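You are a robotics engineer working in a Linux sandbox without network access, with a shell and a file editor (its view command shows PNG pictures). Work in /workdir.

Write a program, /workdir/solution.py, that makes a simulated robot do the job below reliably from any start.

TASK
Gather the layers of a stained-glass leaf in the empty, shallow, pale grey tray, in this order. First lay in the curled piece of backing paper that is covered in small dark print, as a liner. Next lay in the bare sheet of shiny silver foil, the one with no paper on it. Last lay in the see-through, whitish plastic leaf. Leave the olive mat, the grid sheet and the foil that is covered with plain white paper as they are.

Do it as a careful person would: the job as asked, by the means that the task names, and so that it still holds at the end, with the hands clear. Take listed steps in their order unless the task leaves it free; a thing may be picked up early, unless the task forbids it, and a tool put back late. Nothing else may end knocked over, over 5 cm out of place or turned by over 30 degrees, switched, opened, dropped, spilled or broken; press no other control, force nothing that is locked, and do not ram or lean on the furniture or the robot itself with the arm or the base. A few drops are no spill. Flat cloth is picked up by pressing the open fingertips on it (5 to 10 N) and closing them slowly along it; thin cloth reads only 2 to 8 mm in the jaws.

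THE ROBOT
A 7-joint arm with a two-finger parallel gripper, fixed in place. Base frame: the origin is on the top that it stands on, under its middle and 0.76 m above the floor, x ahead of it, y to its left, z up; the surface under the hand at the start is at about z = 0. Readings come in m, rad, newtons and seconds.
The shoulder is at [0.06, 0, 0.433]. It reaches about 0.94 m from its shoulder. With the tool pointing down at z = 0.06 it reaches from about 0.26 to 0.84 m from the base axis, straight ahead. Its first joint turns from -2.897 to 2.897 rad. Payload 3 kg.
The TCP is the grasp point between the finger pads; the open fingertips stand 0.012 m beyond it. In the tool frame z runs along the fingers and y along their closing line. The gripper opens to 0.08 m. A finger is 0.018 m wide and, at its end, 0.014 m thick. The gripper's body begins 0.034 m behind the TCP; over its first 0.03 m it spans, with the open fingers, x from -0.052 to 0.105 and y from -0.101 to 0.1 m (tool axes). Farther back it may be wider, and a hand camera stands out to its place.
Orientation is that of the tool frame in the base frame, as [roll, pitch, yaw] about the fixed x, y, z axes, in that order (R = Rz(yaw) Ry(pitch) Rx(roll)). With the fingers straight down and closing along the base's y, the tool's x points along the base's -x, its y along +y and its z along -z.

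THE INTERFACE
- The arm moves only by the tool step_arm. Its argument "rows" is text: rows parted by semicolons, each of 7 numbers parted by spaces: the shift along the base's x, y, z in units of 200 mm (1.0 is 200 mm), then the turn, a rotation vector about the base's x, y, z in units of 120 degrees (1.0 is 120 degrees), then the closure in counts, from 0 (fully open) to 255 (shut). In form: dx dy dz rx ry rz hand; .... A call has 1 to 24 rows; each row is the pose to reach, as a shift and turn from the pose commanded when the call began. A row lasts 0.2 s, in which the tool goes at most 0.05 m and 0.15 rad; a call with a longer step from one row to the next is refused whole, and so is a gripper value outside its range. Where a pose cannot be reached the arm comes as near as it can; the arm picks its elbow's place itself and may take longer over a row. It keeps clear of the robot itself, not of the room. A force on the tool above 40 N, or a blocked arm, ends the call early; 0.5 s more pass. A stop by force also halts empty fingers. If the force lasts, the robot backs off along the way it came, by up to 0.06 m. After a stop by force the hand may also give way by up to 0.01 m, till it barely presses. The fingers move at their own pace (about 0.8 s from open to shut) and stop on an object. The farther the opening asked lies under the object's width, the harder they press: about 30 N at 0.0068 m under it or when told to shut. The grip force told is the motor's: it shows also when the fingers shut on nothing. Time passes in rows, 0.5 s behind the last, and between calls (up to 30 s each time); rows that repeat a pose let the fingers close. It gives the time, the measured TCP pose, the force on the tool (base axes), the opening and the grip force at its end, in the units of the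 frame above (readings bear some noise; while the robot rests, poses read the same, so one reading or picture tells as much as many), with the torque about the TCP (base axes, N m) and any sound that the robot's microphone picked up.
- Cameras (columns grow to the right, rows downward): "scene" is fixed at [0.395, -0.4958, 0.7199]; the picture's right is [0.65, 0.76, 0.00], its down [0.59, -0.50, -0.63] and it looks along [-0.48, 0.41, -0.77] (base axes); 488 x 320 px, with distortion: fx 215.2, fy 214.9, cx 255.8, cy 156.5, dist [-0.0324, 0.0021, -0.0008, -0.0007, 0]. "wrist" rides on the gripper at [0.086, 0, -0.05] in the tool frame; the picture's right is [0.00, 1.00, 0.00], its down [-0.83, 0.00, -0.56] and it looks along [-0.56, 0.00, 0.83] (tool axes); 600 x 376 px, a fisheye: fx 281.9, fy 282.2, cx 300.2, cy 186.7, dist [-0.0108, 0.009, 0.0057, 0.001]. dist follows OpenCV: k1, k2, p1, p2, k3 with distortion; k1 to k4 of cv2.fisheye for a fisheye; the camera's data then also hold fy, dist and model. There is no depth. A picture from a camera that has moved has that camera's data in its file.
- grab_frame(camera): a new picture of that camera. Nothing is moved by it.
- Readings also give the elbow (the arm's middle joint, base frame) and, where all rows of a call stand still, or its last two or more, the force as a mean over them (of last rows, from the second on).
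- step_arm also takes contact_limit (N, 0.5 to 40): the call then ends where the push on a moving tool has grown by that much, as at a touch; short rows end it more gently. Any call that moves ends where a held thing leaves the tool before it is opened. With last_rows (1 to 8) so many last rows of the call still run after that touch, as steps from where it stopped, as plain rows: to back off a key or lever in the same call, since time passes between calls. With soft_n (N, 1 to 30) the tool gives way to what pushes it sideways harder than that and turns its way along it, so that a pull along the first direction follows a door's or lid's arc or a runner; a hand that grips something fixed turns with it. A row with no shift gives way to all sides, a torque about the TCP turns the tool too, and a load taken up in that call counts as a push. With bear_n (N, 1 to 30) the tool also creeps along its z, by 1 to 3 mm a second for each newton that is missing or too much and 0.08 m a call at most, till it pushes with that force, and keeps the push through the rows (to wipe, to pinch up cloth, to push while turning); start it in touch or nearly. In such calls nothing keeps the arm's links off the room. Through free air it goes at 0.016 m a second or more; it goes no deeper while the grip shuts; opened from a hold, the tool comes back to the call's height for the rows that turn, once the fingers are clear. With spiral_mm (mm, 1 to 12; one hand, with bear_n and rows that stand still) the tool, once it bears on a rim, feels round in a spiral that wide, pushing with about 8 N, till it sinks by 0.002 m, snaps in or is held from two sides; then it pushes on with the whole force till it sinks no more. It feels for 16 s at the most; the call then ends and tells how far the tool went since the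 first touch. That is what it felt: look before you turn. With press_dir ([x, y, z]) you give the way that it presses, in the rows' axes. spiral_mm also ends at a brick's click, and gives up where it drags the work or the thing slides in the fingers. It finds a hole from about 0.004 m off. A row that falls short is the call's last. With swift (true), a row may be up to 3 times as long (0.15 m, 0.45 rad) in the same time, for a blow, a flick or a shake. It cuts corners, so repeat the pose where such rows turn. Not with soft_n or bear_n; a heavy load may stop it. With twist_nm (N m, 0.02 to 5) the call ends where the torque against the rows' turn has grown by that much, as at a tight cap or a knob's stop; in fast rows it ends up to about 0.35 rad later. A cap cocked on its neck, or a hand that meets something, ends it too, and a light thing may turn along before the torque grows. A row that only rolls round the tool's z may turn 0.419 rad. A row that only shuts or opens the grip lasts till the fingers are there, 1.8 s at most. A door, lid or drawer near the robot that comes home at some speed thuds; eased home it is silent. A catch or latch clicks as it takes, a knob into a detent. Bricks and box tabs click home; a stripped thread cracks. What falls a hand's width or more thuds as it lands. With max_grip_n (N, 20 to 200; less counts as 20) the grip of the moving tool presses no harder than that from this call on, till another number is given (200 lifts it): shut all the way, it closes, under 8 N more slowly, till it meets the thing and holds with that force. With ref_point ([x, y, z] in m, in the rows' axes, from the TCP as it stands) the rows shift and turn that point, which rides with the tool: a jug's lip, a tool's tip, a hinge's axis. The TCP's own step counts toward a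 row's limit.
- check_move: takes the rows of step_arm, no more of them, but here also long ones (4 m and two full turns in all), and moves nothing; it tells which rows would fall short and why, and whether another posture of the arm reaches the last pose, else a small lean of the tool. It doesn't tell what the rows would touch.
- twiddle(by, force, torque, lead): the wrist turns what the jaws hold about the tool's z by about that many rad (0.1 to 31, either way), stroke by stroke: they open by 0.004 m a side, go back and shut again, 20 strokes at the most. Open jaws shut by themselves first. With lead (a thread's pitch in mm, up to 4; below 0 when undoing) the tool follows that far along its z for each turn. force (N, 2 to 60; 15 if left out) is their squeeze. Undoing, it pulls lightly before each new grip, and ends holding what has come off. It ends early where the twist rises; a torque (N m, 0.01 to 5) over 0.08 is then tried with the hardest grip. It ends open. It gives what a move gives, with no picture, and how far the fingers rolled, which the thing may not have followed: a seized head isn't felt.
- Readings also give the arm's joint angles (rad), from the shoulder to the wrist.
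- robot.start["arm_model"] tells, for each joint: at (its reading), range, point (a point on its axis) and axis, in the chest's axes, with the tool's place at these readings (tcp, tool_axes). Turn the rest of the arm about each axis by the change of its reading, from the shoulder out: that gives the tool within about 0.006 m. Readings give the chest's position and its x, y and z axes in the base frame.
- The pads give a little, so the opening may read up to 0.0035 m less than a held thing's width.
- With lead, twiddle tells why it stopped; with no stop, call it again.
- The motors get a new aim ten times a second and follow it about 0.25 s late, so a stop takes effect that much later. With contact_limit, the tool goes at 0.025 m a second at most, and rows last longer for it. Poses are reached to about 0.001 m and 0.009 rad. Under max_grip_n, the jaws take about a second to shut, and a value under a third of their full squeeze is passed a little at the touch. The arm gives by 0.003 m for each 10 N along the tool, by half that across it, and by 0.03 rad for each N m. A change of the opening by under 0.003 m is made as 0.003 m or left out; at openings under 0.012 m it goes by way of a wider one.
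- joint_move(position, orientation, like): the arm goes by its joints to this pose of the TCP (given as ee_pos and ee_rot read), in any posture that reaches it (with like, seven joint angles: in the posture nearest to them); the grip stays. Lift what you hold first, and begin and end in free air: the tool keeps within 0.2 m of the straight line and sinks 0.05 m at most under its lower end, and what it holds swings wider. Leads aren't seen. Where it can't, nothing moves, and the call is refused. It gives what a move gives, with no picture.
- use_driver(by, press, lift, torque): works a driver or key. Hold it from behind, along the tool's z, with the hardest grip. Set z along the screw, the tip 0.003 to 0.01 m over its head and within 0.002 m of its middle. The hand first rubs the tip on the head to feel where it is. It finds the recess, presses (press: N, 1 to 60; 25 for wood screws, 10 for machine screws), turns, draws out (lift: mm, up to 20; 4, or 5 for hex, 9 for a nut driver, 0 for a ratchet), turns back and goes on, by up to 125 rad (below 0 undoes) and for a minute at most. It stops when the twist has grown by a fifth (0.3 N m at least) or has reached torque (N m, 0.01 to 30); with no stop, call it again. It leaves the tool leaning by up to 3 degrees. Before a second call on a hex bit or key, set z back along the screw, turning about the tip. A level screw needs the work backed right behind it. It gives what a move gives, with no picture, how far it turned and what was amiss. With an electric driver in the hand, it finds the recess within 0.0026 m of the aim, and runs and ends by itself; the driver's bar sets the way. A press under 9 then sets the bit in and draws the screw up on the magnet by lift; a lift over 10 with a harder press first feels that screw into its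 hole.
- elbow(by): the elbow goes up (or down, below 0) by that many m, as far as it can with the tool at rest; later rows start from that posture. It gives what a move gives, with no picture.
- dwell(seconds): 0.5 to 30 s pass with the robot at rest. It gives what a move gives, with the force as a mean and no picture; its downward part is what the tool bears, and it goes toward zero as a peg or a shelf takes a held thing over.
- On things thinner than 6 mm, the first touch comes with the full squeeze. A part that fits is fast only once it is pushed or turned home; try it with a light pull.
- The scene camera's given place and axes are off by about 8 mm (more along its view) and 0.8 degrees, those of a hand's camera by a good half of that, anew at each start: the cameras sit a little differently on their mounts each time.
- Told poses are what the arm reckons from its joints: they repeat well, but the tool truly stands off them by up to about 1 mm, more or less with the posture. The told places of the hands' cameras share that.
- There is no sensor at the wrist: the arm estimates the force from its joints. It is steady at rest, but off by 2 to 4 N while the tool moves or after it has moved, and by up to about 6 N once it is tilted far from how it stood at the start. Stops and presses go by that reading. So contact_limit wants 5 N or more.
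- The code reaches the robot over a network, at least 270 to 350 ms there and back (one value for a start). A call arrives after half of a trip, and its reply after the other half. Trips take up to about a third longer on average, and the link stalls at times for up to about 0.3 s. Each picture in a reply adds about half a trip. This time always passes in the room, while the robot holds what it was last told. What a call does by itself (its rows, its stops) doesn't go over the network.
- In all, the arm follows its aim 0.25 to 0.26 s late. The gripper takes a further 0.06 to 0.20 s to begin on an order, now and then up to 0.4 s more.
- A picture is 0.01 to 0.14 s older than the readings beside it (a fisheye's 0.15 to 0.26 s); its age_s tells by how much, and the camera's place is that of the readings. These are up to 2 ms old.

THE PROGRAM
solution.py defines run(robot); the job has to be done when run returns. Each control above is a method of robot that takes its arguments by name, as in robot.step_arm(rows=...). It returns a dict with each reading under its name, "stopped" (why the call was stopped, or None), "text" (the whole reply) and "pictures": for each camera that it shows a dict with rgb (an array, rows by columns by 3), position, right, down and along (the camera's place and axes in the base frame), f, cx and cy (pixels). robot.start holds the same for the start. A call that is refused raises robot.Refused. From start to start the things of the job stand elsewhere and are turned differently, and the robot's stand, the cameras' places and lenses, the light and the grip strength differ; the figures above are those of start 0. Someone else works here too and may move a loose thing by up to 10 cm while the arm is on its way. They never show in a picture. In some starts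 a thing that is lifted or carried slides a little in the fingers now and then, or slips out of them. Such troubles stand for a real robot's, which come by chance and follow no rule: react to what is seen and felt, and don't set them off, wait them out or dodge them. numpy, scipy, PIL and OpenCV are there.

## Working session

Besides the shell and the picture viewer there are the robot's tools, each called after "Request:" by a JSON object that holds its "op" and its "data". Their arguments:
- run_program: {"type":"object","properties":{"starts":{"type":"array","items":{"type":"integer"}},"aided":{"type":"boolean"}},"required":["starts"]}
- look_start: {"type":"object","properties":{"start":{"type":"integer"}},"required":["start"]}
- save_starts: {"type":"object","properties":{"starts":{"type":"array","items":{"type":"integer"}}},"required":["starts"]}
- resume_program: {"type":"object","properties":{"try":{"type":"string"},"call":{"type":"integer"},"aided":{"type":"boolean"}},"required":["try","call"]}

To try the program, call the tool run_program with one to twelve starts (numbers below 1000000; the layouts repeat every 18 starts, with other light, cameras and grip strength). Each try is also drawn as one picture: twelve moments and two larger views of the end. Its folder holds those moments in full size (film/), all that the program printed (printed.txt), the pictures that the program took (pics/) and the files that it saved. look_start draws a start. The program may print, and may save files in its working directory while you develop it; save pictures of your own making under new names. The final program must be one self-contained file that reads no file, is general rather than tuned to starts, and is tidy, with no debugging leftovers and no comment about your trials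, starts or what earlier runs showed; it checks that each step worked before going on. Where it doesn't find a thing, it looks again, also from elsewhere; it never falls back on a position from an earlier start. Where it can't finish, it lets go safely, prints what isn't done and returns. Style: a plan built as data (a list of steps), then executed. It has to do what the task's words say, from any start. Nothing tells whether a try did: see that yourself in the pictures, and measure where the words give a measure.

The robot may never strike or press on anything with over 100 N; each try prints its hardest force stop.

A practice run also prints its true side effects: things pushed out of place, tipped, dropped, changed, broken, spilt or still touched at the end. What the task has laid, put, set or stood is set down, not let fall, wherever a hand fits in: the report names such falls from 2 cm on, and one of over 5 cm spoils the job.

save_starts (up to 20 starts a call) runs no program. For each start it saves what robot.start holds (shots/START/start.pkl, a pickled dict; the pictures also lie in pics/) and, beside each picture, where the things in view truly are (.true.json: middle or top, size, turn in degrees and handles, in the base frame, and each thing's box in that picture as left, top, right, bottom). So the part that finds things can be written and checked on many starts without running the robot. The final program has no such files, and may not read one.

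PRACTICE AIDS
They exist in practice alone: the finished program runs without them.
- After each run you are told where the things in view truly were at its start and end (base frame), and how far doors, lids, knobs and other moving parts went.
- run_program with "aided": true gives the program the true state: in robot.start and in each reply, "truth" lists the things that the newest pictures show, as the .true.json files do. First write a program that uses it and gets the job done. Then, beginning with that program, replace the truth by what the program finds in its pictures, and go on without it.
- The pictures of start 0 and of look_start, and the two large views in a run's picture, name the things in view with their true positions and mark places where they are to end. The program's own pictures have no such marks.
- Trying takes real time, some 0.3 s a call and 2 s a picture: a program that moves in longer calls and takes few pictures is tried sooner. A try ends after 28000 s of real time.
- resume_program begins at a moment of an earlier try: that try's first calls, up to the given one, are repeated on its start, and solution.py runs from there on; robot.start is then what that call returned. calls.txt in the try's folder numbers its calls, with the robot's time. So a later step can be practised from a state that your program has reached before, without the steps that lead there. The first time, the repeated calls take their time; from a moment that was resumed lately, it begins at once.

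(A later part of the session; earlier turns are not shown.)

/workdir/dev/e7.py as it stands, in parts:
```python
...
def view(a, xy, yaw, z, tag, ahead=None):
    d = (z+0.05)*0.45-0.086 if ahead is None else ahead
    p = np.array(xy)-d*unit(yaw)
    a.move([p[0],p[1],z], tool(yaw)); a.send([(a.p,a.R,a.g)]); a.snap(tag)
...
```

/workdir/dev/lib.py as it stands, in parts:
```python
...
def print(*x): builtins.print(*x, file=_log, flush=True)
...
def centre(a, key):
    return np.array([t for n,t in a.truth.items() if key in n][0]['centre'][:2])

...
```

```bash
cd /workdir; for s in 22 35 26 28 29 30 31; do echo "== $s"; grep -E "^(variants|done|press|bear|spread|closed|closed2|lift|STOP|\[0|\(arr|let|low)" runs/016_start$s/log.txt | sed -e 's/ F\[/ F[/' | cut -c1-330 | grep -vE "^spread .* w(21|30|39|48|57)" ; done | head -150
```

```text
== 22
variants 1 0
[0.962, 0.773, -0.031, 2.876, -0.049, -0.504, -1.782]
closed   t52 p[262.2, 136.9, 18.9] r+2 F[-0.9, 0.3, 1.1] w4.8 g0.8  print c[295, 174, 6] top24 o0.79 [[267,120,8],[366,142,0],[345,234,0],[278,210,10]]
done     t72 p[194.7, 545.2, 170.1] r-2 F[-0.8, 0.3, -1.2] w79.8 g0.0  print c[182, 555, 7] top21 o0.78 [[226,524,4],[233,612,4],[139,618,4],[139,549,5]]
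[0.195 0.565] -5.0
press    t85 p[530.6, 100.2, 13.6] r+2 F[-0.4, -0.2, 6.4] w65.7 g0.1 
closed   t91 p[531.1, 100.2, 13.6] r-2 F[-0.7, -0.8, 7.4] w1.7 g37.0  flat  c[533, 100, 4] top23 o0.73 [[494,48,8],[581,54,0],[573,153,2],[484,143,0]]
low      t104 p[197.8, 591.2, 19.8] r+1 F[-0.5, 0.7, -1.2] w1.7 g36.8  flat  c[199, 591, 10] top30 o0.73 [[153,546,14],[240,539,4],[246,638,6],[157,642,4]]
let      t107 p[198.0, 590.4, 18.1] r+1 F[-1.2, 0.6, -0.6] w11.3 g0.1 
bear     t110 p[197.9, 592.5, 17.7] r+1 F[-1.4, -0.4, 8.6] w11.3 g0.0 
spread   t114 p[197.8, 593.6, 17.8] r+1 F[-1.1, -0.4, 10.2] w47.7 g0.0  flat  c[199, 593, 7] top16 o1.0 [[129,551,11],[262,539,6],[269,637,6],[135,646,9]]
spread   t115 p[198.0, 593.4, 17.7] r+2 F[-0.2, 1.4, 7.6] w64.9 g0.1  flat  c[193, 594, 6] top15 o1.0 [[122,552,10],[256,539,11],[263,638,4],[129,647,9]]
done     t121 p[194.7, 545.3, 169.7] r+1 F[-0.5, 1.2, -1.7] w80.0 g0.1  print c[175, 555, 7] top21 o0.78 [[219,524,4],[225,612,4],[131,617,4],[132,548,5]] flat  c[191, 591, 10] top26 o1.0 [[126,549,26],[253,536,8],[262,634,14],[129,645,15]]
press    t131 p[91.1, 402.4, 13.1] r+15 F[-0.9, -3.0, 10.2] w58.0 g0.1 
closed   t134 p[91.8, 403.7, 14.4] r+16 F[-0.4, 0.5, 2.6] w27.5 g1.1 in row 5: the force on the tool passe aceta c[92, 404, 11] top22 o0.76 [[68,395,0],[96,371,18],[104,412,4],[89,437,10]]
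closed2  t136 p[91.8, 403.7, 14.3] r+16 F[-0.5, 0.6, 2.7] w27.5 g1.3  aceta c[92, 404, 11] top22 o0.76 [[68,395,0],[96,371,18],[104,412,4],[89,437,10]]
lift     t140 p[91.6, 402.6, 60.0] r+14 F[-1.0, 1.3, -1.7] w27.3 g0.1  aceta c[87, 402, 53] top64 o0.79 [[68,391,32],[94,369,62],[104,411,49],[81,435,49]]
done     t154 p[194.6, 544.5, 169.2] r+14 F[-0.6, 0.7, -1.2] w78.3 g0.1  print c[153, 553, 7] top21 o0.78 [[196,521,4],[204,609,4],[110,616,4],[109,547,5]] flat  c[169, 589, 10] top30 o1.0 [[102,551,30],[227,530,8],[241,627,7],[110,646,17]] aceta c[172, 572, 7] top9 o1.0 [[139,563,7],[183,538,7],[201,581,6],[164,606,7]]
(array([0.195, 0.565]), -5.0)
== 35
variants 0 1
closed   t33 p[275.9, 85.7, 18.4] r+2 F[-0.5, 0.9, 1.7] w5.6 g0.3  print c[315, 116, 6] top24 o0.78 [[280,69,8],[378,72,1],[375,166,0],[307,153,4]]
done     t54 p[243.6, 504.2, 169.7] r+0 F[-0.6, -1.5, -0.9] w80.0 g0.1  print c[231, 511, 7] top21 o0.77 [[279,483,5],[275,573,4],[181,568,4],[188,499,4]]
[0.243 0.524] 1.0
press    t66 p[580.8, 50.3, 13.0] r-1 F[-0.4, 1.6, 7.9] w66.0 g0.1 
closed   t70 p[580.4, 50.9, 13.1] r-2 F[-0.7, 0.6, 8.6] w1.6 g38.1  flat  c[583, 50, 7] top21 o0.62 [[559,0,0],[630,7,5],[623,104,0],[533,79,19]]
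low      t83 p[242.8, 549.7, 20.0] r-2 F[0.0, -1.1, 1.8] w1.6 g38.0  flat  c[246, 548, 12] top28 o0.66 [[225,496,5],[290,504,5],[287,601,8],[195,580,25]]
bear     t85 p[243.1, 550.4, 17.1] r-2 F[-2.3, -0.2, 8.4] w1.6 g38.1 
spread   t89 p[242.9, 550.7, 17.0] r+2 F[-0.6, -1.1, 6.4] w65.6 g0.0  flat  c[241, 548, 11] top37 o0.83 [[200,503,19],[302,506,13],[296,604,6],[189,560,37]]
done     t95 p[242.5, 504.4, 169.9] r-4 F[-0.1, 0.8, 0.7] w80.0 g0.1  print c[220, 509, 7] top21 o0.77 [[268,483,5],[262,572,4],[169,566,4],[177,498,4]] flat  c[241, 547, 12] top45 o0.85 [[204,498,16],[301,505,13],[295,603,4],[200,564,45]]
press    t105 p[139.9, 352.3, 12.9] r+12 F[1.6, -0.7, 7.0] w58.0 g0.1 
closed   t107 p[151.7, 352.7, 12.8] r+20 F[-3.5, 0.2, 11.7] w27.6 g3.9  aceta c[152, 353, 9] top20 o0.78 [[127,344,0],[155,321,17],[164,362,3],[152,386,5]]
lift     t111 p[152.1, 351.8, 59.7] r+13 F[1.8, -0.4, 1.2] w26.8 g0.9  aceta c[148, 351, 53] top64 o0.76 [[129,339,33],[156,319,61],[165,361,50],[142,384,49]]
done     t124 p[242.4, 503.8, 169.5] r+4 F[-0.6, -0.3, 0.3] w78.0 g0.0  print c[211, 508, 7] top21 o0.77 [[261,485,5],[249,574,4],[156,560,4],[169,493,4]] flat  c[220, 548, 11] top46 o0.83 [[196,490,12],[287,521,12],[258,614,10],[183,559,46]] aceta c[225, 534, 14] top23 o1.0 [[193,523,22],[238,500,18],[252,543,5],[213,566,10]]
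(array([0.243, 0.524]), 1.0)
== 26
variants 2 0
closed   t32 p[275.6, 136.2, 19.0] r-2 F[-0.5, 2.2, 1.6] w5.8 g0.0  print c[314, 167, 6] top24 o0.79 [[279,118,9],[378,123,1],[373,217,0],[305,204,4]]
done     t54 p[204.3, 515.9, 170.2] r+2 F[-0.6, -0.2, 0.6] w79.8 g0.1  print c[193, 522, 7] top21 o0.77 [[244,499,5],[230,589,4],[137,574,4],[152,506,5]]
[0.204 0.536] 6.0
press    t66 p[580.8, 100.4, 13.3] r+0 F[-0.8, 0.6, 7.6] w65.8 g0.0 
closed   t72 p[581.4, 100.2, 13.2] r-4 F[-0.7, 0.5, 7.5] w1.6 g35.9  flat  c[583, 100, 4] top23 o0.76 [[544,48,0],[631,54,0],[623,153,1],[534,144,7]]
low      t86 p[201.3, 562.1, 20.2] r-0 F[1.7, -1.2, 0.3] w1.6 g35.8  flat  c[202, 562, 10] top31 o0.73 [[165,509,5],[252,518,5],[241,617,4],[152,604,4]]
let      t93 p[201.0, 562.3, 17.8] r-0 F[1.2, -0.9, 0.3] w12.4 g0.1 
press    t96 p[201.5, 562.9, 17.4] r-1 F[0.5, -2.2, 8.2] w12.2 g0.0 
press    t104 p[201.6, 562.5, 17.4] r-0 F[0.7, -1.5, 8.1] w21.3 g0.2 
press    t113 p[201.9, 562.7, 17.3] r+0 F[-0.5, -2.4, 9.1] w30.3 g0.0 
press    t122 p[201.6, 562.5, 17.3] r+1 F[0.4, -0.2, 7.2] w39.1 g0.0 
press    t131 p[201.1, 562.3, 17.3] r+0 F[-0.7, -1.5, 9.7] w48.3 g0.1 
press    t140 p[201.5, 562.4, 17.3] r+2 F[-1.0, -3.4, 9.3] w57.3 g0.1 
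spread   t141 p[201.5, 562.3, 17.5] r+2 F[0.4, -1.6, 0.4] w66.3 g0.1  flat  c[196, 561, 6] top13 o1.0 [[136,506,7],[268,520,9],[257,618,6],[123,601,10]]
done     t147 p[203.5, 515.7, 169.2] r-6 F[-0.6, 0.5, 1.0] w80.0 g0.1  print c[191, 521, 7] top21 o0.78 [[242,498,5],[228,587,4],[135,573,4],[150,506,5]] flat  c[194, 561, 7] top15 o1.0 [[136,505,4],[265,519,8],[253,617,5],[124,601,11]]
press    t156 p[141.1, 402.6, 12.9] r+12 F[-0.5, -3.6, 13.2] w58.0 g0.2 
closed   t161 p[142.4, 403.7, 14.7] r+14 F[0.1, 1.3, 2.3] w28.1 g1.4 in row 5: the force on the tool passe aceta c[141, 406, 11] top25 o0.79 [[117,394,0],[145,374,23],[156,413,5],[138,438,6]]
closed2  t163 p[142.5, 403.3, 13.3] r+13 F[1.0, 1.7, 4.4] w28.1 g1.2  aceta c[141, 405, 9] top23 o0.8 [[117,394,0],[144,374,21],[156,413,3],[139,438,4]]
lift     t167 p[141.9, 403.3, 60.2] r+11 F[-0.3, -1.1, -0.2] w28.1 g1.1  aceta c[135, 401, 50] top65 o0.8 [[116,383,31],[144,371,65],[154,413,50],[126,431,38]]
done     t180 p[203.6, 515.6, 170.1] r+11 F[-0.3, 0.4, 0.2] w78.0 g0.0  print c[185, 526, 7] top21 o0.78 [[235,501,5],[225,591,4],[131,580,4],[143,512,4]] flat  c[182, 565, 8] top17 o1.0 [[119,514,6],[251,518,10],[246,617,8],[114,610,16]] aceta c[184, 543, 11] top14 o1.0 [[153,529,9],[200,511,10],[210,556,6],[171,574,14]]
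(array([0.204, 0.541]), 5.0)
== 28
variants 1 1
closed   t31 p[276.2, 135.5, 18.5] r-2 F[-0.1, -0.2, 0.9] w6.1 g0.1  print c[314, 167, 6] top24 o0.79 [[279,118,9],[378,123,1],[373,217,0],[305,204,3]]
done     t57 p[243.3, 508.3, 169.7] r+2 F[0.5, -0.5, -0.2] w80.0 g0.0  print c[230, 514, 7] top21 o0.77 [[279,488,5],[271,578,4],[177,569,4],[188,501,4]]
[0.243 0.528] 2.0
press    t68 p[580.6, 100.5, 13.5] r-0 F[-1.0, 0.8, 8.9] w65.9 g0.1 
closed   t80 p[580.9, 100.1, 13.5] r-4 F[1.0, 1.0, 7.0] w1.7 g31.9  flat  c[582, 100, 4] top23 o0.72 [[544,48,5],[630,54,0],[622,153,0],[534,144,0]]
low      t93 p[241.7, 554.1, 19.7] r+2 F[0.3, 0.1, 1.5] w1.7 g32.2  flat  c[243, 554, 9] top30 o0.71 [[202,504,11],[289,506,5],[284,606,5],[196,600,4]]
let      t95 p[241.8, 554.1, 17.7] r+2 F[0.7, 0.5, 1.3] w11.8 g0.1 
bear     t98 p[242.5, 555.7, 17.5] r+0 F[-0.9, -0.1, 9.8] w11.6 g0.0 
spread   t103 p[242.7, 555.7, 17.4] r+2 F[0.9, 1.1, 8.6] w65.4 g0.1  flat  c[237, 555, 6] top16 o1.0 [[173,504,9],[305,509,16],[301,605,14],[167,601,9]]
done     t108 p[242.6, 508.2, 169.8] r-0 F[0.4, 0.6, 0.3] w80.0 g0.0  print c[219, 515, 7] top21 o0.77 [[269,490,5],[259,579,4],[165,569,4],[177,501,4]] flat  c[235, 554, 10] top25 o1.0 [[175,504,25],[303,507,18],[297,605,22],[167,600,8]]
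press    t118 p[141.2, 401.9, 12.9] r+14 F[-0.5, -3.0, 10.5] w58.0 g0.1 
closed   t120 p[153.1, 402.5, 13.9] r+12 F[-0.6, 0.4, 4.7] w26.2 g2.2  aceta c[153, 404, 11] top22 o0.74 [[129,395,0],[155,371,18],[165,411,3],[152,437,9]]
lift     t125 p[153.3, 402.9, 59.6] r+13 F[0.0, 0.0, 0.1] w26.4 g0.9  aceta c[149, 403, 53] top64 o0.77 [[131,391,31],[155,370,61],[165,412,49],[142,436,49]]
done     t138 p[242.6, 508.3, 169.5] r+13 F[0.3, 0.6, -0.3] w78.5 g0.0  print c[219, 515, 7] top21 o0.77 [[270,492,5],[256,581,4],[163,567,4],[177,500,4]] flat  c[231, 554, 9] top24 o1.0 [[170,501,14],[300,510,20],[290,609,24],[160,597,7]] aceta c[225, 537, 7] top10 o1.0 [[193,525,7],[238,504,7],[252,549,5],[213,570,7]]
(array([0.254, 0.532]), 6.0)
== 29
variants 0 1
closed   t30 p[276.1, 135.9, 18.2] r+2 F[-0.5, -0.7, 0.4] w5.7 g0.1  print c[314, 167, 6] top23 o0.78 [[279,119,8],[378,124,1],[373,217,0],[305,205,3]]
done     t51 p[225.0, 504.6, 169.6] r+2 F[0.1, 0.1, -0.6] w79.8 g0.0  print c[214, 509, 7] top21 o0.78 [[267,491,5],[244,579,4],[153,555,4],[175,489,5]]
[0.225 0.525] 12.0
press    t62 p[581.0, 100.3, 13.3] r-0 F[-2.1, -1.4, 8.4] w65.7 g0.3 
closed   t67 p[581.5, 100.6, 13.3] r-4 F[-0.3, 0.1, 6.9] w1.7 g44.2  flat  c[582, 100, 4] top23 o0.71 [[544,48,5],[630,55,0],[622,154,1],[533,144,0]]
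low      t80 p[219.4, 550.3, 20.5] r-1 F[1.3, 0.6, 0.7] w1.7 g44.0  flat  c[220, 550, 10] top30 o0.73 [[190,493,10],[275,512,5],[252,609,4],[165,587,4]]
bear     t82 p[219.6, 550.8, 17.6] r-1 F[-0.6, -1.5, 7.8] w1.7 g44.4 
spread   t86 p[220.3, 551.3, 17.4] r+2 F[1.8, -0.3, 7.4] w65.5 g0.1  flat  c[215, 550, 6] top12 o1.0 [[162,488,8],[291,517,12],[270,613,4],[138,581,10]]
done     t92 p[225.2, 505.3, 169.8] r+1 F[0.3, 0.8, 0.2] w80.0 g0.1  print c[207, 507, 7] top21 o0.78 [[260,490,5],[237,577,4],[146,553,5],[168,487,5]] flat  c[213, 548, 8] top18 o1.0 [[162,487,18],[288,514,8],[266,611,6],[137,580,6]]
press    t101 p[141.5, 402.7, 13.0] r+14 F[-1.0, -3.3, 11.6] w58.0 g0.2 
closed   t103 p[152.2, 404.2, 13.5] r+13 F[-3.4, 0.3, 10.6] w26.5 g3.3  aceta c[152, 404, 10] top21 o0.75 [[128,396,0],[154,372,19],[164,410,2],[152,437,6]]
lift     t109 p[153.1, 402.2, 60.1] r+7 F[0.7, 0.2, 0.7] w26.2 g0.0  aceta c[148, 400, 51] top63 o0.77 [[131,388,28],[154,368,63],[165,409,49],[141,433,44]]
done     t121 p[224.9, 504.7, 170.1] r+8 F[-0.9, 0.5, -0.9] w78.1 g0.1  print c[205, 509, 7] top21 o0.78 [[258,494,5],[231,581,4],[142,552,4],[166,488,4]] flat  c[209, 552, 8] top16 o1.0 [[159,489,16],[286,521,14],[260,617,10],[131,581,7]] aceta c[204, 532, 9] top11 o1.0 [[171,521,9],[216,499,8],[232,543,7],[193,565,10]]
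(array([0.236, 0.529]), 16.0)
== 30
variants 1 0
closed   t37 p[276.1, 135.7, 18.9] r-2 F[-1.5, 1.5, -2.2] w5.0 g0.5  print c[309, 172, 7] top25 o0.79 [[278,119,9],[378,138,1],[361,230,1],[293,209,9]]
done     t58 p[235.9, 512.6, 170.4] r+4 F[-1.1, -0.3, -2.3] w79.9 g0.0  print c[221, 517, 7] top20 o0.78 [[270,495,4],[262,581,4],[168,572,4],[178,503,4]]
[0.236 0.533] -1.0
press    t70 p[580.7, 99.8, 13.4] r+1 F[-2.4, 0.6, 6.3] w66.0 g0.2 
closed   t76 p[580.7, 100.2, 13.4] r-4 F[-1.3, 1.8, 4.6] w1.7 g37.9  flat  c[582, 100, 4] top23 o0.72 [[544,48,3],[630,55,0],[622,153,3],[534,145,0]]
low      t91 p[236.2, 559.1, 19.9] r-1 F[1.6, 0.2, -1.6] w1.7 g37.7  flat  c[238, 559, 10] top30 o0.68 [[199,512,21],[281,510,4],[282,609,4],[193,608,4]]
let      t94 p[236.2, 558.9, 17.9] r-1 F[1.5, 0.6, -0.7] w12.5 g0.0 
bear     t97 p[237.0, 560.5, 17.3] r-1 F[-0.6, -1.9, 9.6] w12.5 g0.1 
spread   t100 p[237.4, 560.6, 17.4] r+2 F[-0.5, -0.6, 9.7] w47.5 g0.0  flat  c[239, 561, 6] top12 o1.0 [[173,514,8],[304,510,9],[307,609,6],[173,611,8]]
spread   t102 p[237.1, 560.6, 17.1] r+2 F[0.7, -0.6, 8.9] w65.0 g0.0  flat  c[232, 561, 6] top12 o1.0 [[166,513,7],[298,511,12],[300,609,4],[166,611,9]]
done     t108 p[236.4, 513.3, 170.2] r-4 F[-0.7, 2.4, -1.7] w79.9 g0.0  print c[214, 517, 7] top20 o0.77 [[263,495,4],[254,581,4],[161,571,4],[172,503,4]] flat  c[230, 559, 7] top13 o1.0 [[166,512,13],[295,508,8],[297,607,4],[166,609,5]]
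press    t118 p[141.4, 402.9, 13.0] r+13 F[1.0, -4.4, 12.5] w57.8 g0.4 
closed   t120 p[141.1, 403.3, 13.2] r+16 F[-0.1, 0.8, 7.5] w27.4 g2.4  aceta c[142, 403, 9] top20 o0.79 [[116,394,0],[144,370,17],[154,410,2],[141,435,5]]
STOP stopped in row 1: the force on the tool passed its limit at 40 N (the readings are from after the stop); the commanded pose is now the measured one
lift     t124 p[141.2, 403.2, 58.8] r+14 F[0.7, -0.3, -2.3] w27.1 g0.7  aceta c[137, 402, 52] top63 o0.78 [[118,390,32],[144,369,61],[154,410,48],[131,434,47]]
done     t137 p[235.6, 513.1, 168.4] r+15 F[0.6, 0.7, -3.1] w77.9 g0.2  print c[201, 516, 7] top20 o0.77 [[250,493,4],[243,579,4],[150,572,4],[158,503,4]] flat  c[213, 557, 8] top23 o1.0 [[148,513,23],[275,503,9],[282,601,5],[150,610,16]] aceta c[220, 540, 7] top9 o1.0 [[187,529,7],[232,506,7],[248,550,6],[209,573,7]]
(array([0.236, 0.533]), -1.0)
== 31
variants 1 0
closed   t33 p[275.9, 85.9, 19.2] r+0 F[1.2, 0.3, 0.5] w6.0 g0.0  print c[314, 117, 6] top25 o0.78 [[279,68,10],[377,74,1],[373,167,0],[305,155,3]]
done     t58 p[214.7, 486.5, 169.7] r+3 F[0.8, 0.8, -0.5] w80.1 g0.0  print c[198, 494, 7] top21 o0.77 [[242,460,5],[250,550,4],[156,558,4],[154,489,4]]
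[0.215 0.506] -10.0
press    t71 p[580.5, 49.7, 13.4] r-0 F[-0.8, 0.1, 7.6] w66.0 g0.2 
closed   t75 p[580.7, 50.0, 13.4] r-4 F[0.7, 0.0, 7.2] w1.8 g31.0  flat  c[582, 51, 4] top23 o0.72 [[543,-1,6],[630,5,0],[622,104,2],[534,95,0]]
low      t88 p[219.3, 532.1, 20.2] r+4 F[2.3, 1.3, -0.2] w1.8 g30.9  flat  c[221, 532, 10] top30 o0.76 [[171,492,16],[256,476,5],[272,574,5],[185,587,4]]
let      t91 p[219.7, 531.9, 18.0] r+4 F[1.5, 1.4, 0.1] w12.5 g0.1 
bear     t94 p[219.6, 532.8, 17.5] r+2 F[0.5, -0.3, 9.2] w12.2 g0.0 
spread   t96 p[219.3, 533.2, 17.5] r+2 F[0.6, 1.9, 8.8] w29.9 g0.0  flat  c[221, 534, 8] top23 o0.92 [[157,496,11],[270,475,4],[286,573,7],[173,591,5]]
spread   t98 p[219.6, 533.2, 17.5] r+2 F[0.8, 2.3, 7.6] w47.6 g0.1  flat  c[221, 534, 6] top14 o1.0 [[149,498,10],[279,473,8],[295,571,7],[164,593,8]]
spread   t99 p[219.7, 533.7, 17.4] r+2 F[-0.3, 0.7, 10.0] w65.3 g0.1  flat  c[222, 534, 6] top11 o1.0 [[149,497,5],[280,474,11],[296,570,11],[165,593,9]]
done     t105 p[214.9, 486.1, 169.6] r-4 F[0.5, 0.8, -1.4] w79.8 g0.1  print c[201, 493, 7] top21 o0.77 [[246,460,5],[251,550,4],[157,556,4],[157,487,4]] flat  c[222, 532, 7] top13 o1.0 [[150,496,9],[278,471,9],[295,569,11],[166,592,6]]
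press    t116 p[141.2, 353.1, 13.1] r+13 F[3.3, 1.1, 10.1] w57.7 g0.1 
closed   t119 p[140.6, 353.7, 13.1] r+12 F[-1.1, -0.5, 17.1] w19.8 g4.8  aceta c[139, 354, 10] top23 o0.62 [[120,344,0],[137,323,15],[149,362,4],[141,385,9]]
lift     t123 p[141.3, 353.0, 59.7] r+6 F[1.0, -0.3, -0.4] w27.8 g0.7  aceta c[134, 351, 51] top62 o0.82 [[113,339,32],[141,318,60],[154,361,51],[128,384,46]]
done     t136 p[215.0, 486.5, 170.1] r+4 F[0.1, -0.3, 0.2] w78.0 g0.0  print c[195, 493, 7] top21 o0.77 [[240,461,5],[245,551,4],[151,556,4],[151,487,4]] flat  c[216, 532, 7] top12 o1.0 [[143,496,4],[272,470,10],[290,568,11],[161,592,10]] aceta c[199, 515, 10] top14 o1.0 [[168,502,6],[212,481,11],[226,526,8],[187,547,11]]
(array([0.215, 0.506]), -10.0)
```

```bash
cd /workdir; ls runs/016_start28 runs/016_start28/film; cat dev/mont.py; python dev/mont.py /tmp/m.png 3 1 runs/016_start28/x*{s1,s2,s3,s4,_paper,paper_pre}.png; cat runs/016_start28/calls.txt | tail -15 | cut -c1-200
```

```text
runs/016_start28:
calls.txt
film
film.png
log.txt
pics
printed.txt
solution.py
x01_s1.pkl
x01_s1.png
x02_s2.pkl
x02_s2.png
x03_s3.pkl
x03_s3.png
x04_s4.pkl
x04_s4.png
x05_paper.pkl
x05_paper.png
x06_paper_pre.pkl
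x06_paper_pre.png
x07_paper_held.pkl
x07_paper_held.png
x08_paper_over.pkl
x08_paper_over.png
x09_tray1.pkl
x09_tray1.png
x10_foil.pkl
x10_foil.png
x11_foil_pre.pkl
x11_foil_pre.png
x12_foil_held.pkl
x12_foil_held.png
x13_foil_over.pkl
x13_foil_over.png
x14_tray2.pkl
x14_tray2.png
x15_leaf.pkl
x15_leaf.png
x16_leaf_pre.pkl
x16_leaf_pre.png
x17_leaf_closed.pkl
x17_leaf_closed.png
x18_leaf_held.pkl
x18_leaf_held.png
x19_leaf_over.pkl
x19_leaf_over.png
x20_tray3.pkl
x20_tray3.png

runs/016_start28/film:
00_0s.png
01_12s.png
02_23s.png
03_39s.png
04_57s.png
05_68s.png
06_80s.png
07_94s.png
08_106s.png
09_118s.png
10_131s.png
11_139s.png
import sys,cv2,numpy as np,glob
out=sys.argv[1]; cols=int(sys.argv[2]); sc=float(sys.argv[3]); fs=sys.argv[4:]
ims=[]
for f in fs:
    im=cv2.imread(f); 
    if im.shape[:2]!=(376,600): im=cv2.resize(im,(600,376),interpolation=cv2.INTER_CUBIC)
    im=cv2.resize(im,None,fx=sc,fy=sc,interpolation=cv2.INTER_CUBIC if sc>1 else cv2.INTER_AREA)
    cv2.putText(im,f.split('/')[-1][:-4],(5,15),0,0.5,(0,255,255),1); ims.append(im)
while len(ims)%cols: ims.append(np.zeros_like(ims[0]))
cv2.imwrite(out,np.vstack([np.hstack(ims[i:i+cols]) for i in range(0,len(ims),cols)]))
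73 120.2 s step_arm
74 121.0 s grab_frame
75 123.1 s step_arm
76 124.3 s step_arm
77 125.3 s step_arm
78 125.6 s grab_frame
79 127.9 s step_arm
80 128.9 s step_arm
81 129.3 s grab_frame
82 131.0 s step_arm
83 134.3 s step_arm
84 135.7 s step_arm
85 137.1 s step_arm
86 138.1 s step_arm
87 138.4 s grab_frame
```

View /tmp/m.png

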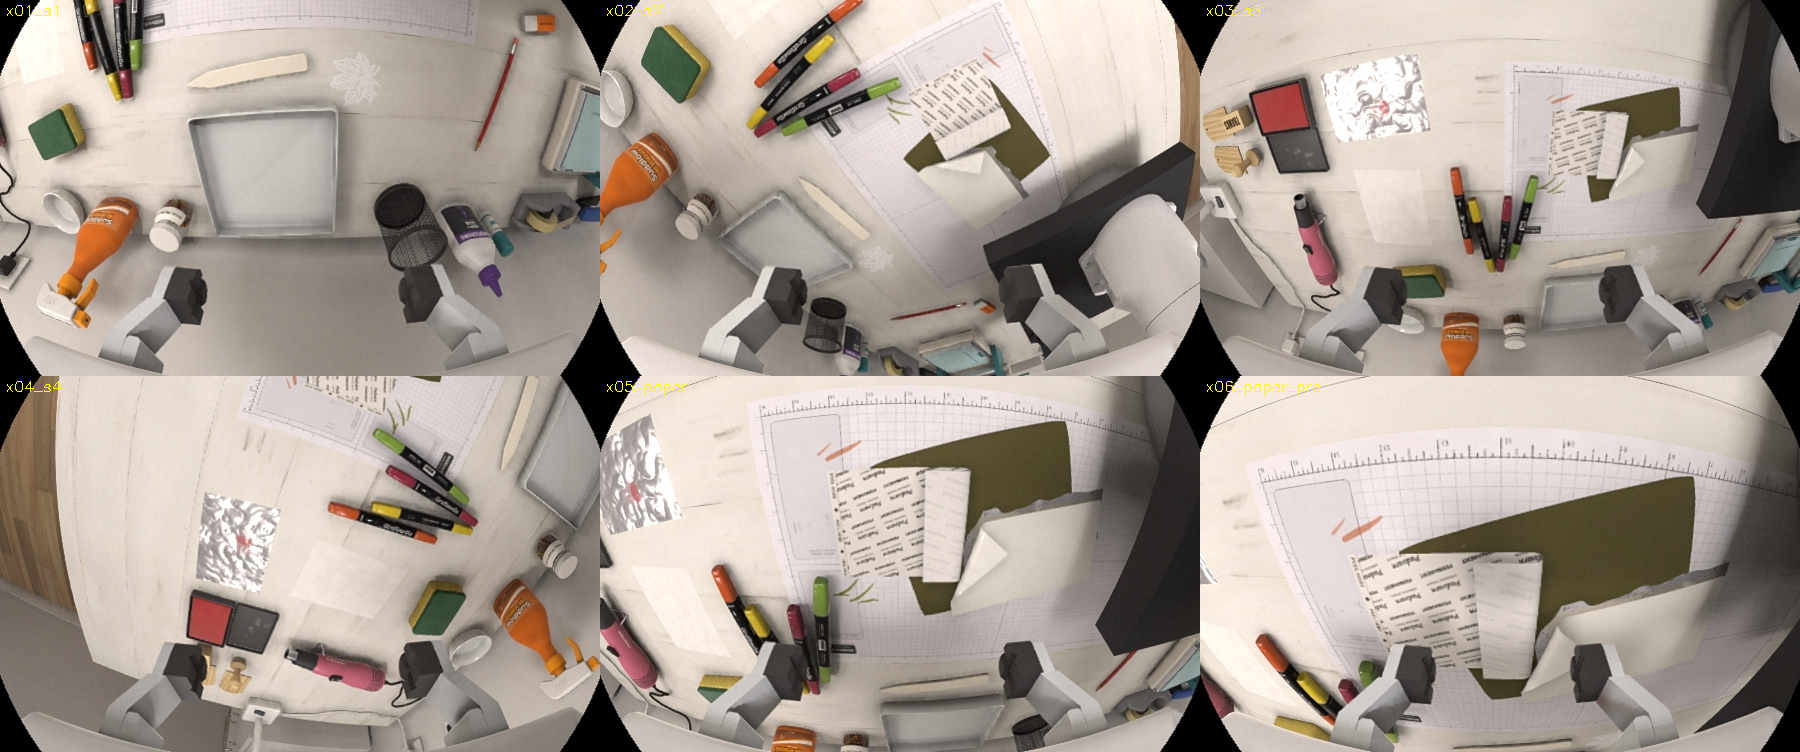

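```bash
cd /workdir; python dev/mont.py /tmp/m.png 3 1 runs/016_start28/x{07,08,09,10,11,12,13,14,15,16,17,18,19,20}*.png
```

```text
(no output)
```

View /tmp/m.png

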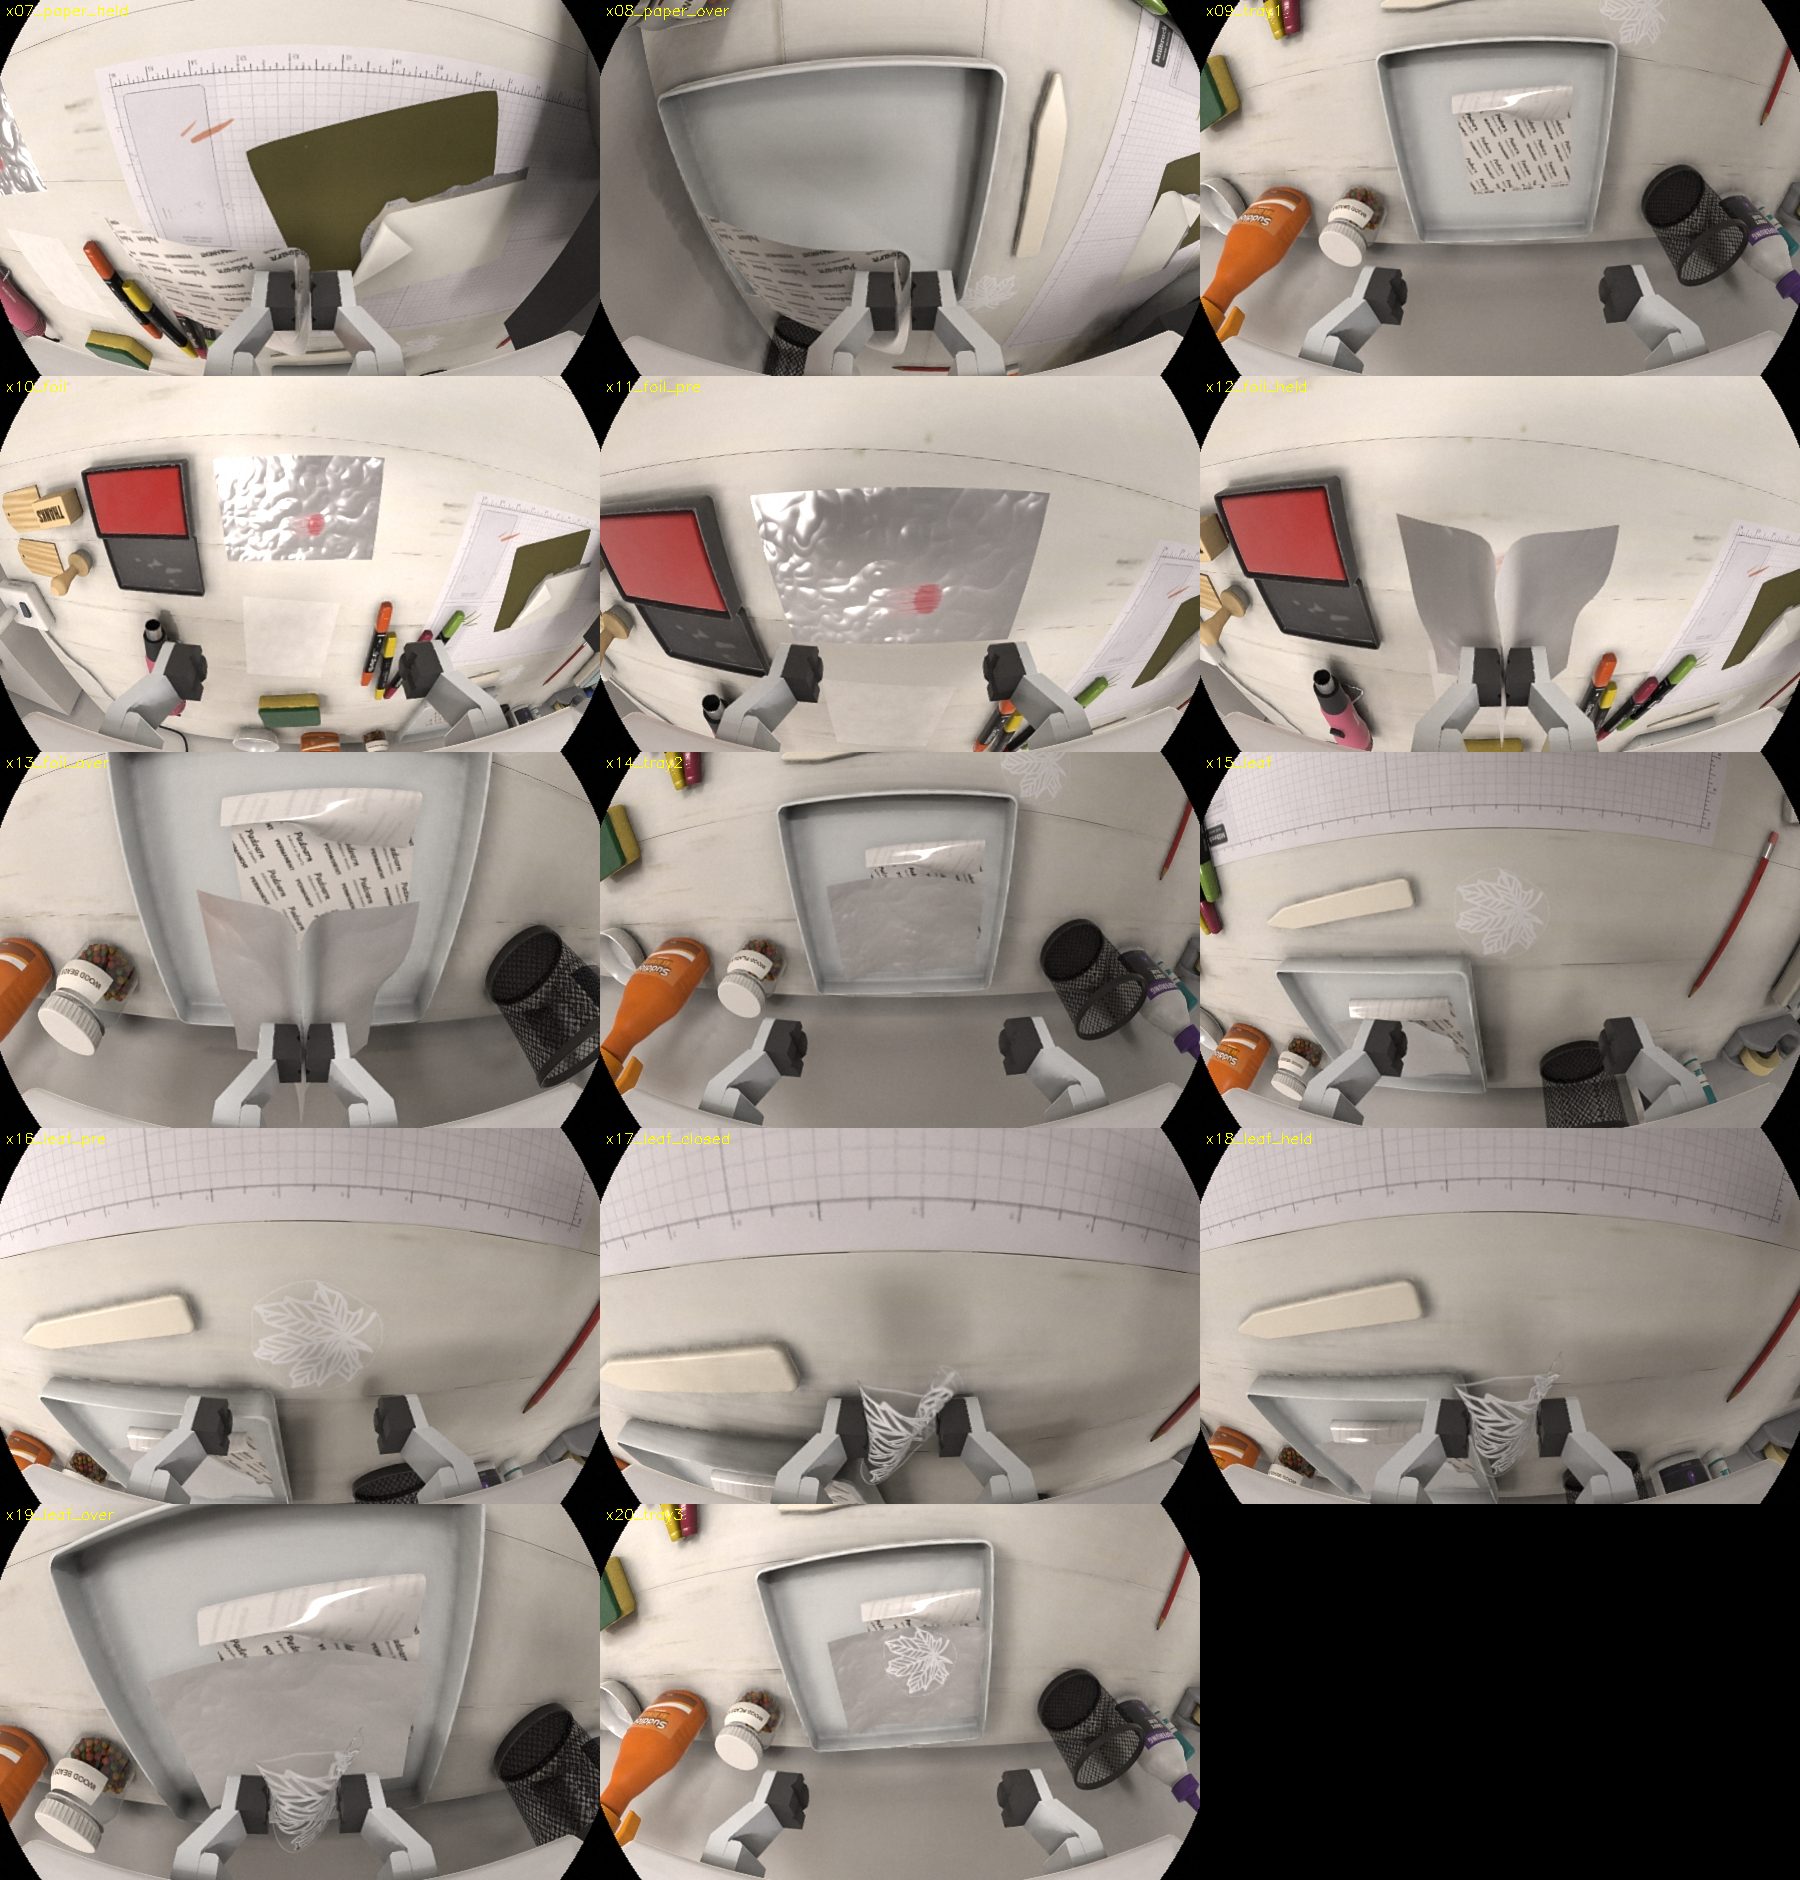

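```bash
cd /workdir; python - <<'E'
import pickle,glob
for s in (22,28,30,26):
    print('==',s)
    for f in sorted(glob.glob(f'runs/016_start{s}/x*.pkl')):
        d=pickle.load(open(f,'rb'))
        if not any(k in f for k in ('tray','over','leaf')): continue
        o=[]
        for t in d['truth']:
            for k in ('marker tray','printed','flat foil','acetate'):
                if k in t['name']: o.append(f"{k[:6]} {[round(v*1e3) for v in t['centre']]} {t.get('yaw')}")
        print(f.split('/')[-1][:-4].ljust(16), *o)
d=pickle.load(open('runs/016_start28/x20_tray3.pkl','rb'))
for t in d['truth']:
    if any(k in t['name'] for k in ('marker tray','printed','flat foil','acetate')): print(t)
E
```

```text
== 22
x10_paper_over   printe [187, 560, 66] None marker [195, 565, 11] 175.0 flat f [530, 100, 0] None acetat [85, 402, 0] None
x11_tray1        printe [182, 555, 7] None marker [195, 565, 11] 175.0 flat f [530, 100, 0] None acetat [85, 402, 0] None
x15_foil_over    printe [182, 555, 7] None marker [195, 565, 11] 175.0 flat f [196, 591, 70] None acetat [85, 402, 0] None
x16_tray2        printe [175, 555, 7] None marker [195, 565, 11] 175.0 flat f [191, 591, 10] None acetat [85, 402, 0] None
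x17_leaf         printe [175, 555, 7] None marker [195, 565, 11] 175.0 flat f [191, 591, 10] None acetat [85, 402, 0] None
x18_leaf_pre     printe [175, 555, 7] None marker [195, 565, 11] 175.0 flat f [191, 591, 10] None acetat [85, 402, 0] None
x19_leaf_closed  printe [175, 555, 7] None marker [195, 565, 11] 175.0 flat f [191, 591, 10] None acetat [92, 404, 11] None
x20_leaf_held    printe [175, 555, 7] None marker [195, 565, 11] 175.0 flat f [191, 591, 10] None acetat [87, 402, 53] None
x21_leaf_over    printe [175, 555, 7] None marker [195, 565, 11] 175.0 flat f [191, 591, 10] None acetat [192, 576, 58] None
x22_tray3        printe [153, 553, 7] None marker [195, 565, 11] 175.0 flat f [169, 589, 10] None acetat [172, 572, 7] None
== 28
x08_paper_over   printe [233, 520, 71] None marker [243, 528, 11] -88.0 flat f [580, 100, 0] None acetat [135, 402, 0] None
x09_tray1        printe [230, 514, 7] None marker [243, 528, 11] -88.0 flat f [580, 100, 0] None acetat [135, 402, 0] None
x13_foil_over    printe [230, 514, 7] None marker [243, 528, 11] -88.0 flat f [242, 554, 71] None acetat [135, 402, 0] None
x14_tray2        printe [219, 515, 7] None marker [243, 528, 11] -88.0 flat f [235, 554, 10] None acetat [135, 402, 0] None
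x15_leaf         printe [219, 515, 7] None marker [243, 528, 11] -88.0 flat f [235, 554, 10] None acetat [135, 402, 0] None
x16_leaf_pre     printe [219, 515, 7] None marker [243, 528, 11] -88.0 flat f [235, 554, 10] None acetat [135, 402, 0] None
x17_leaf_closed  printe [231, 516, 7] None marker [254, 532, 11] -84.0 flat f [245, 557, 10] None acetat [153, 404, 11] None
x18_leaf_held    printe [231, 516, 7] None marker [254, 532, 11] -84.0 flat f [245, 557, 10] None acetat [149, 403, 53] None
x19_leaf_over    printe [231, 516, 7] None marker [254, 532, 11] -84.0 flat f [245, 557, 10] None acetat [238, 540, 58] None
x20_tray3        printe [219, 515, 7] None marker [254, 532, 11] -84.0 flat f [231, 554, 9] None acetat [225, 537, 7] None
== 30
x08_paper_over   printe [219, 520, 74] None marker [236, 533, 11] -91.0 flat f [580, 100, 0] None acetat [135, 402, 0] None
x09_tray1        printe [221, 517, 7] None marker [236, 533, 11] -91.0 flat f [580, 100, 0] None acetat [135, 402, 0] None
x13_foil_over    printe [221, 517, 7] None marker [236, 533, 11] -91.0 flat f [237, 560, 71] None acetat [135, 402, 0] None
x14_tray2        printe [214, 517, 7] None marker [236, 533, 11] -91.0 flat f [230, 559, 7] None acetat [135, 402, 0] None
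x15_leaf         printe [214, 517, 7] None marker [236, 533, 11] -91.0 flat f [230, 559, 7] None acetat [135, 402, 0] None
x16_leaf_pre     printe [214, 517, 7] None marker [236, 533, 11] -91.0 flat f [230, 559, 7] None acetat [135, 402, 0] None
x17_leaf_closed  printe [214, 517, 7] None marker [236, 533, 11] -91.0 flat f [230, 559, 7] None acetat [141, 403, 9] None
x18_leaf_held    printe [214, 517, 7] None marker [236, 533, 11] -91.0 flat f [230, 559, 7] None acetat [137, 402, 52] None
x19_leaf_over    printe [214, 517, 7] None marker [236, 533, 11] -91.0 flat f [230, 559, 7] None acetat [232, 543, 57] None
x20_tray3        printe [201, 516, 7] None marker [236, 533, 11] -91.0 flat f [213, 557, 8] None acetat [220, 540, 7] None
== 26
x08_paper_over   printe [195, 528, 71] None marker [204, 536, 11] 96.0 flat f [580, 100, 0] None acetat [135, 402, 0] None
x09_tray1        printe [193, 522, 7] None marker [204, 536, 11] 96.0 flat f [580, 100, 0] None acetat [135, 402, 0] None
x13_foil_over    printe [193, 522, 7] None marker [204, 536, 11] 96.0 flat f [202, 562, 70] None acetat [135, 402, 0] None
x14_tray2        printe [191, 521, 7] None marker [204, 536, 11] 96.0 flat f [194, 561, 7] None acetat [135, 402, 0] None
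x15_leaf         printe [191, 521, 7] None marker [204, 536, 11] 96.0 flat f [194, 561, 7] None acetat [135, 402, 0] None
x16_leaf_pre     printe [191, 521, 7] None marker [204, 536, 11] 96.0 flat f [194, 561, 7] None acetat [135, 402, 0] None
x17_leaf_closed  printe [190, 526, 7] None marker [204, 541, 11] 95.0 flat f [194, 566, 7] None acetat [141, 405, 9] None
x18_leaf_held    printe [190, 526, 7] None marker [204, 541, 11] 95.0 flat f [194, 566, 7] None acetat [135, 401, 50] None
x19_leaf_over    printe [190, 526, 7] None marker [204, 541, 11] 95.0 flat f [194, 566, 7] None acetat [195, 545, 55] None
x20_tray3        printe [185, 526, 7] None marker [204, 541, 11] 95.0 flat f [182, 565, 8] None acetat [184, 543, 11] None
{'name': 'printed backing paper', 'centre': [0.219, 0.515, 0.007], 'corners': [[0.256, 0.581, 0.004], [0.163, 0.567, 0.004], [0.178, 0.469, 0.007], [0.271, 0.482, 0.011]], 'top_z': 0.021, 'own_corners': [[0.27, 0.492, 0.005], [0.256, 0.581, 0.004], [0.163, 0.567, 0.004], [0.177, 0.5, 0.004]], 'lies_open': 0.77}
{'name': 'marker tray', 'centre': [0.254, 0.532, 0.011], 'size': [0.19, 0.18, 0.022], 'yaw': -84.0, 'tilt': 0, 'foot_top_z': [0.0, 0.022]}
{'name': 'flat foil piece', 'centre': [0.231, 0.554, 0.009], 'corners': [[0.29, 0.609, 0.024], [0.16, 0.597, 0.007], [0.17, 0.501, 0.014], [0.3, 0.51, 0.02]], 'top_z': 0.024, 'own_corners': [[0.17, 0.501, 0.014], [0.3, 0.51, 0.02], [0.29, 0.609, 0.024], [0.16, 0.597, 0.007]], 'lies_open': 1.0}
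{'name': 'uncolored acetate leaf', 'centre': [0.225, 0.537, 0.007], 'corners': [[0.226, 0.573, 0.008], [0.191, 0.532, 0.007], [0.224, 0.502, 0.01], [0.255, 0.525, 0.005]], 'top_z': 0.01, 'own_corners': [[0.193, 0.525, 0.007], [0.238, 0.504, 0.007], [0.252, 0.549, 0.005], [0.213, 0.57, 0.007]], 'lies_open': 1.0}
```

```bash
cd /workdir; mkdir -p per; cat > per/view.py <<'E'
import numpy as np, cv2, pickle, glob
from scipy.spatial.transform import Rotation
from scipy.optimize import least_squares

class View:
    """A wrist picture with its camera; `mount` corrects the told place and axes (in camera axes)."""
    def __init__(self, picture, mount):
        self.picture, self.mount = picture, mount
        self.rgb = picture["rgb"]

    def camera(self, mount=None):
        mount = self.mount if mount is None else mount
        axes = np.column_stack([self.picture[k] for k in ("right", "down", "along")])
        return self.picture["position"] + axes @ mount[:3], axes @ Rotation.from_rotvec(mount[3:]).as_matrix()

    def bend(self, angle):
        k, square = self.picture["dist"], angle * angle
        return angle * (1 + square * (k[0] + square * (k[1] + square * (k[2] + square * k[3]))))

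    def pixels(self, points):
        eye, axes = self.camera()
        x, y, z = np.moveaxis((points - eye) @ axes, -1, 0)
        aside = np.hypot(x, y) + 1e-12
        angle = np.arctan2(aside, z)
        scale = self.bend(np.minimum(angle, 1.3)) / aside
        p = self.picture
        return p["cx"] + p["f"] * x * scale, p["cy"] + p["fy"] * y * scale, angle

    def rays(self, points):
        eye, axes = self.camera()
        return (points - eye) @ axes

def load(run, start, tag):
    return [pickle.load(open(f,'rb')) for f in sorted(glob.glob(f'/workdir/runs/{run}_start{start}/x??_{tag}.pkl'))]
def truth(d,key):
    r=[t for t in d['truth'] if key in t['name']]
    return r[0] if r else None
def top(view, centre, half, res=0.001, z=0.0):
    n=int(round(half/res)); a=np.arange(-n,n+1)*res
    X,Y=np.meshgrid(centre[0]+a, centre[1]+a)
    u,v,ang=view.pixels(np.dstack([X,Y,np.full_like(X,z)]))
    im=cv2.remap(view.rgb,u.astype('f'),v.astype('f'),cv2.INTER_CUBIC)
    ok=(ang<1.02)&(u>1)&(u<598)&(v>1)&(v<262)
    return im, ok
E
python - <<'E'
import sys; sys.path.insert(0,'/workdir/per')
from view import *
rows=[]
for s in (28,):
    ims=[]
    for tag in ('s1','s2','s3','s4'):
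        d=load('016',s,tag)[0]; print(type(d['pic']['position']), d['pic']['age_s'], d['pic']['f'])
        im,ok=top(View(d['pic'],np.zeros(6)),(0.35,0.3),0.42); im[~ok]//=3; ims.append(im[::-1,:,::-1])
    cv2.imwrite('/tmp/m.png',np.vstack([np.hstack(ims[:2]),np.hstack(ims[2:])]))
E
```

```text
<class 'numpy.ndarray'> 0.177 281.9
<class 'numpy.ndarray'> 0.166 281.9
<class 'numpy.ndarray'> 0.187 281.9
<class 'numpy.ndarray'> 0.176 281.9
```

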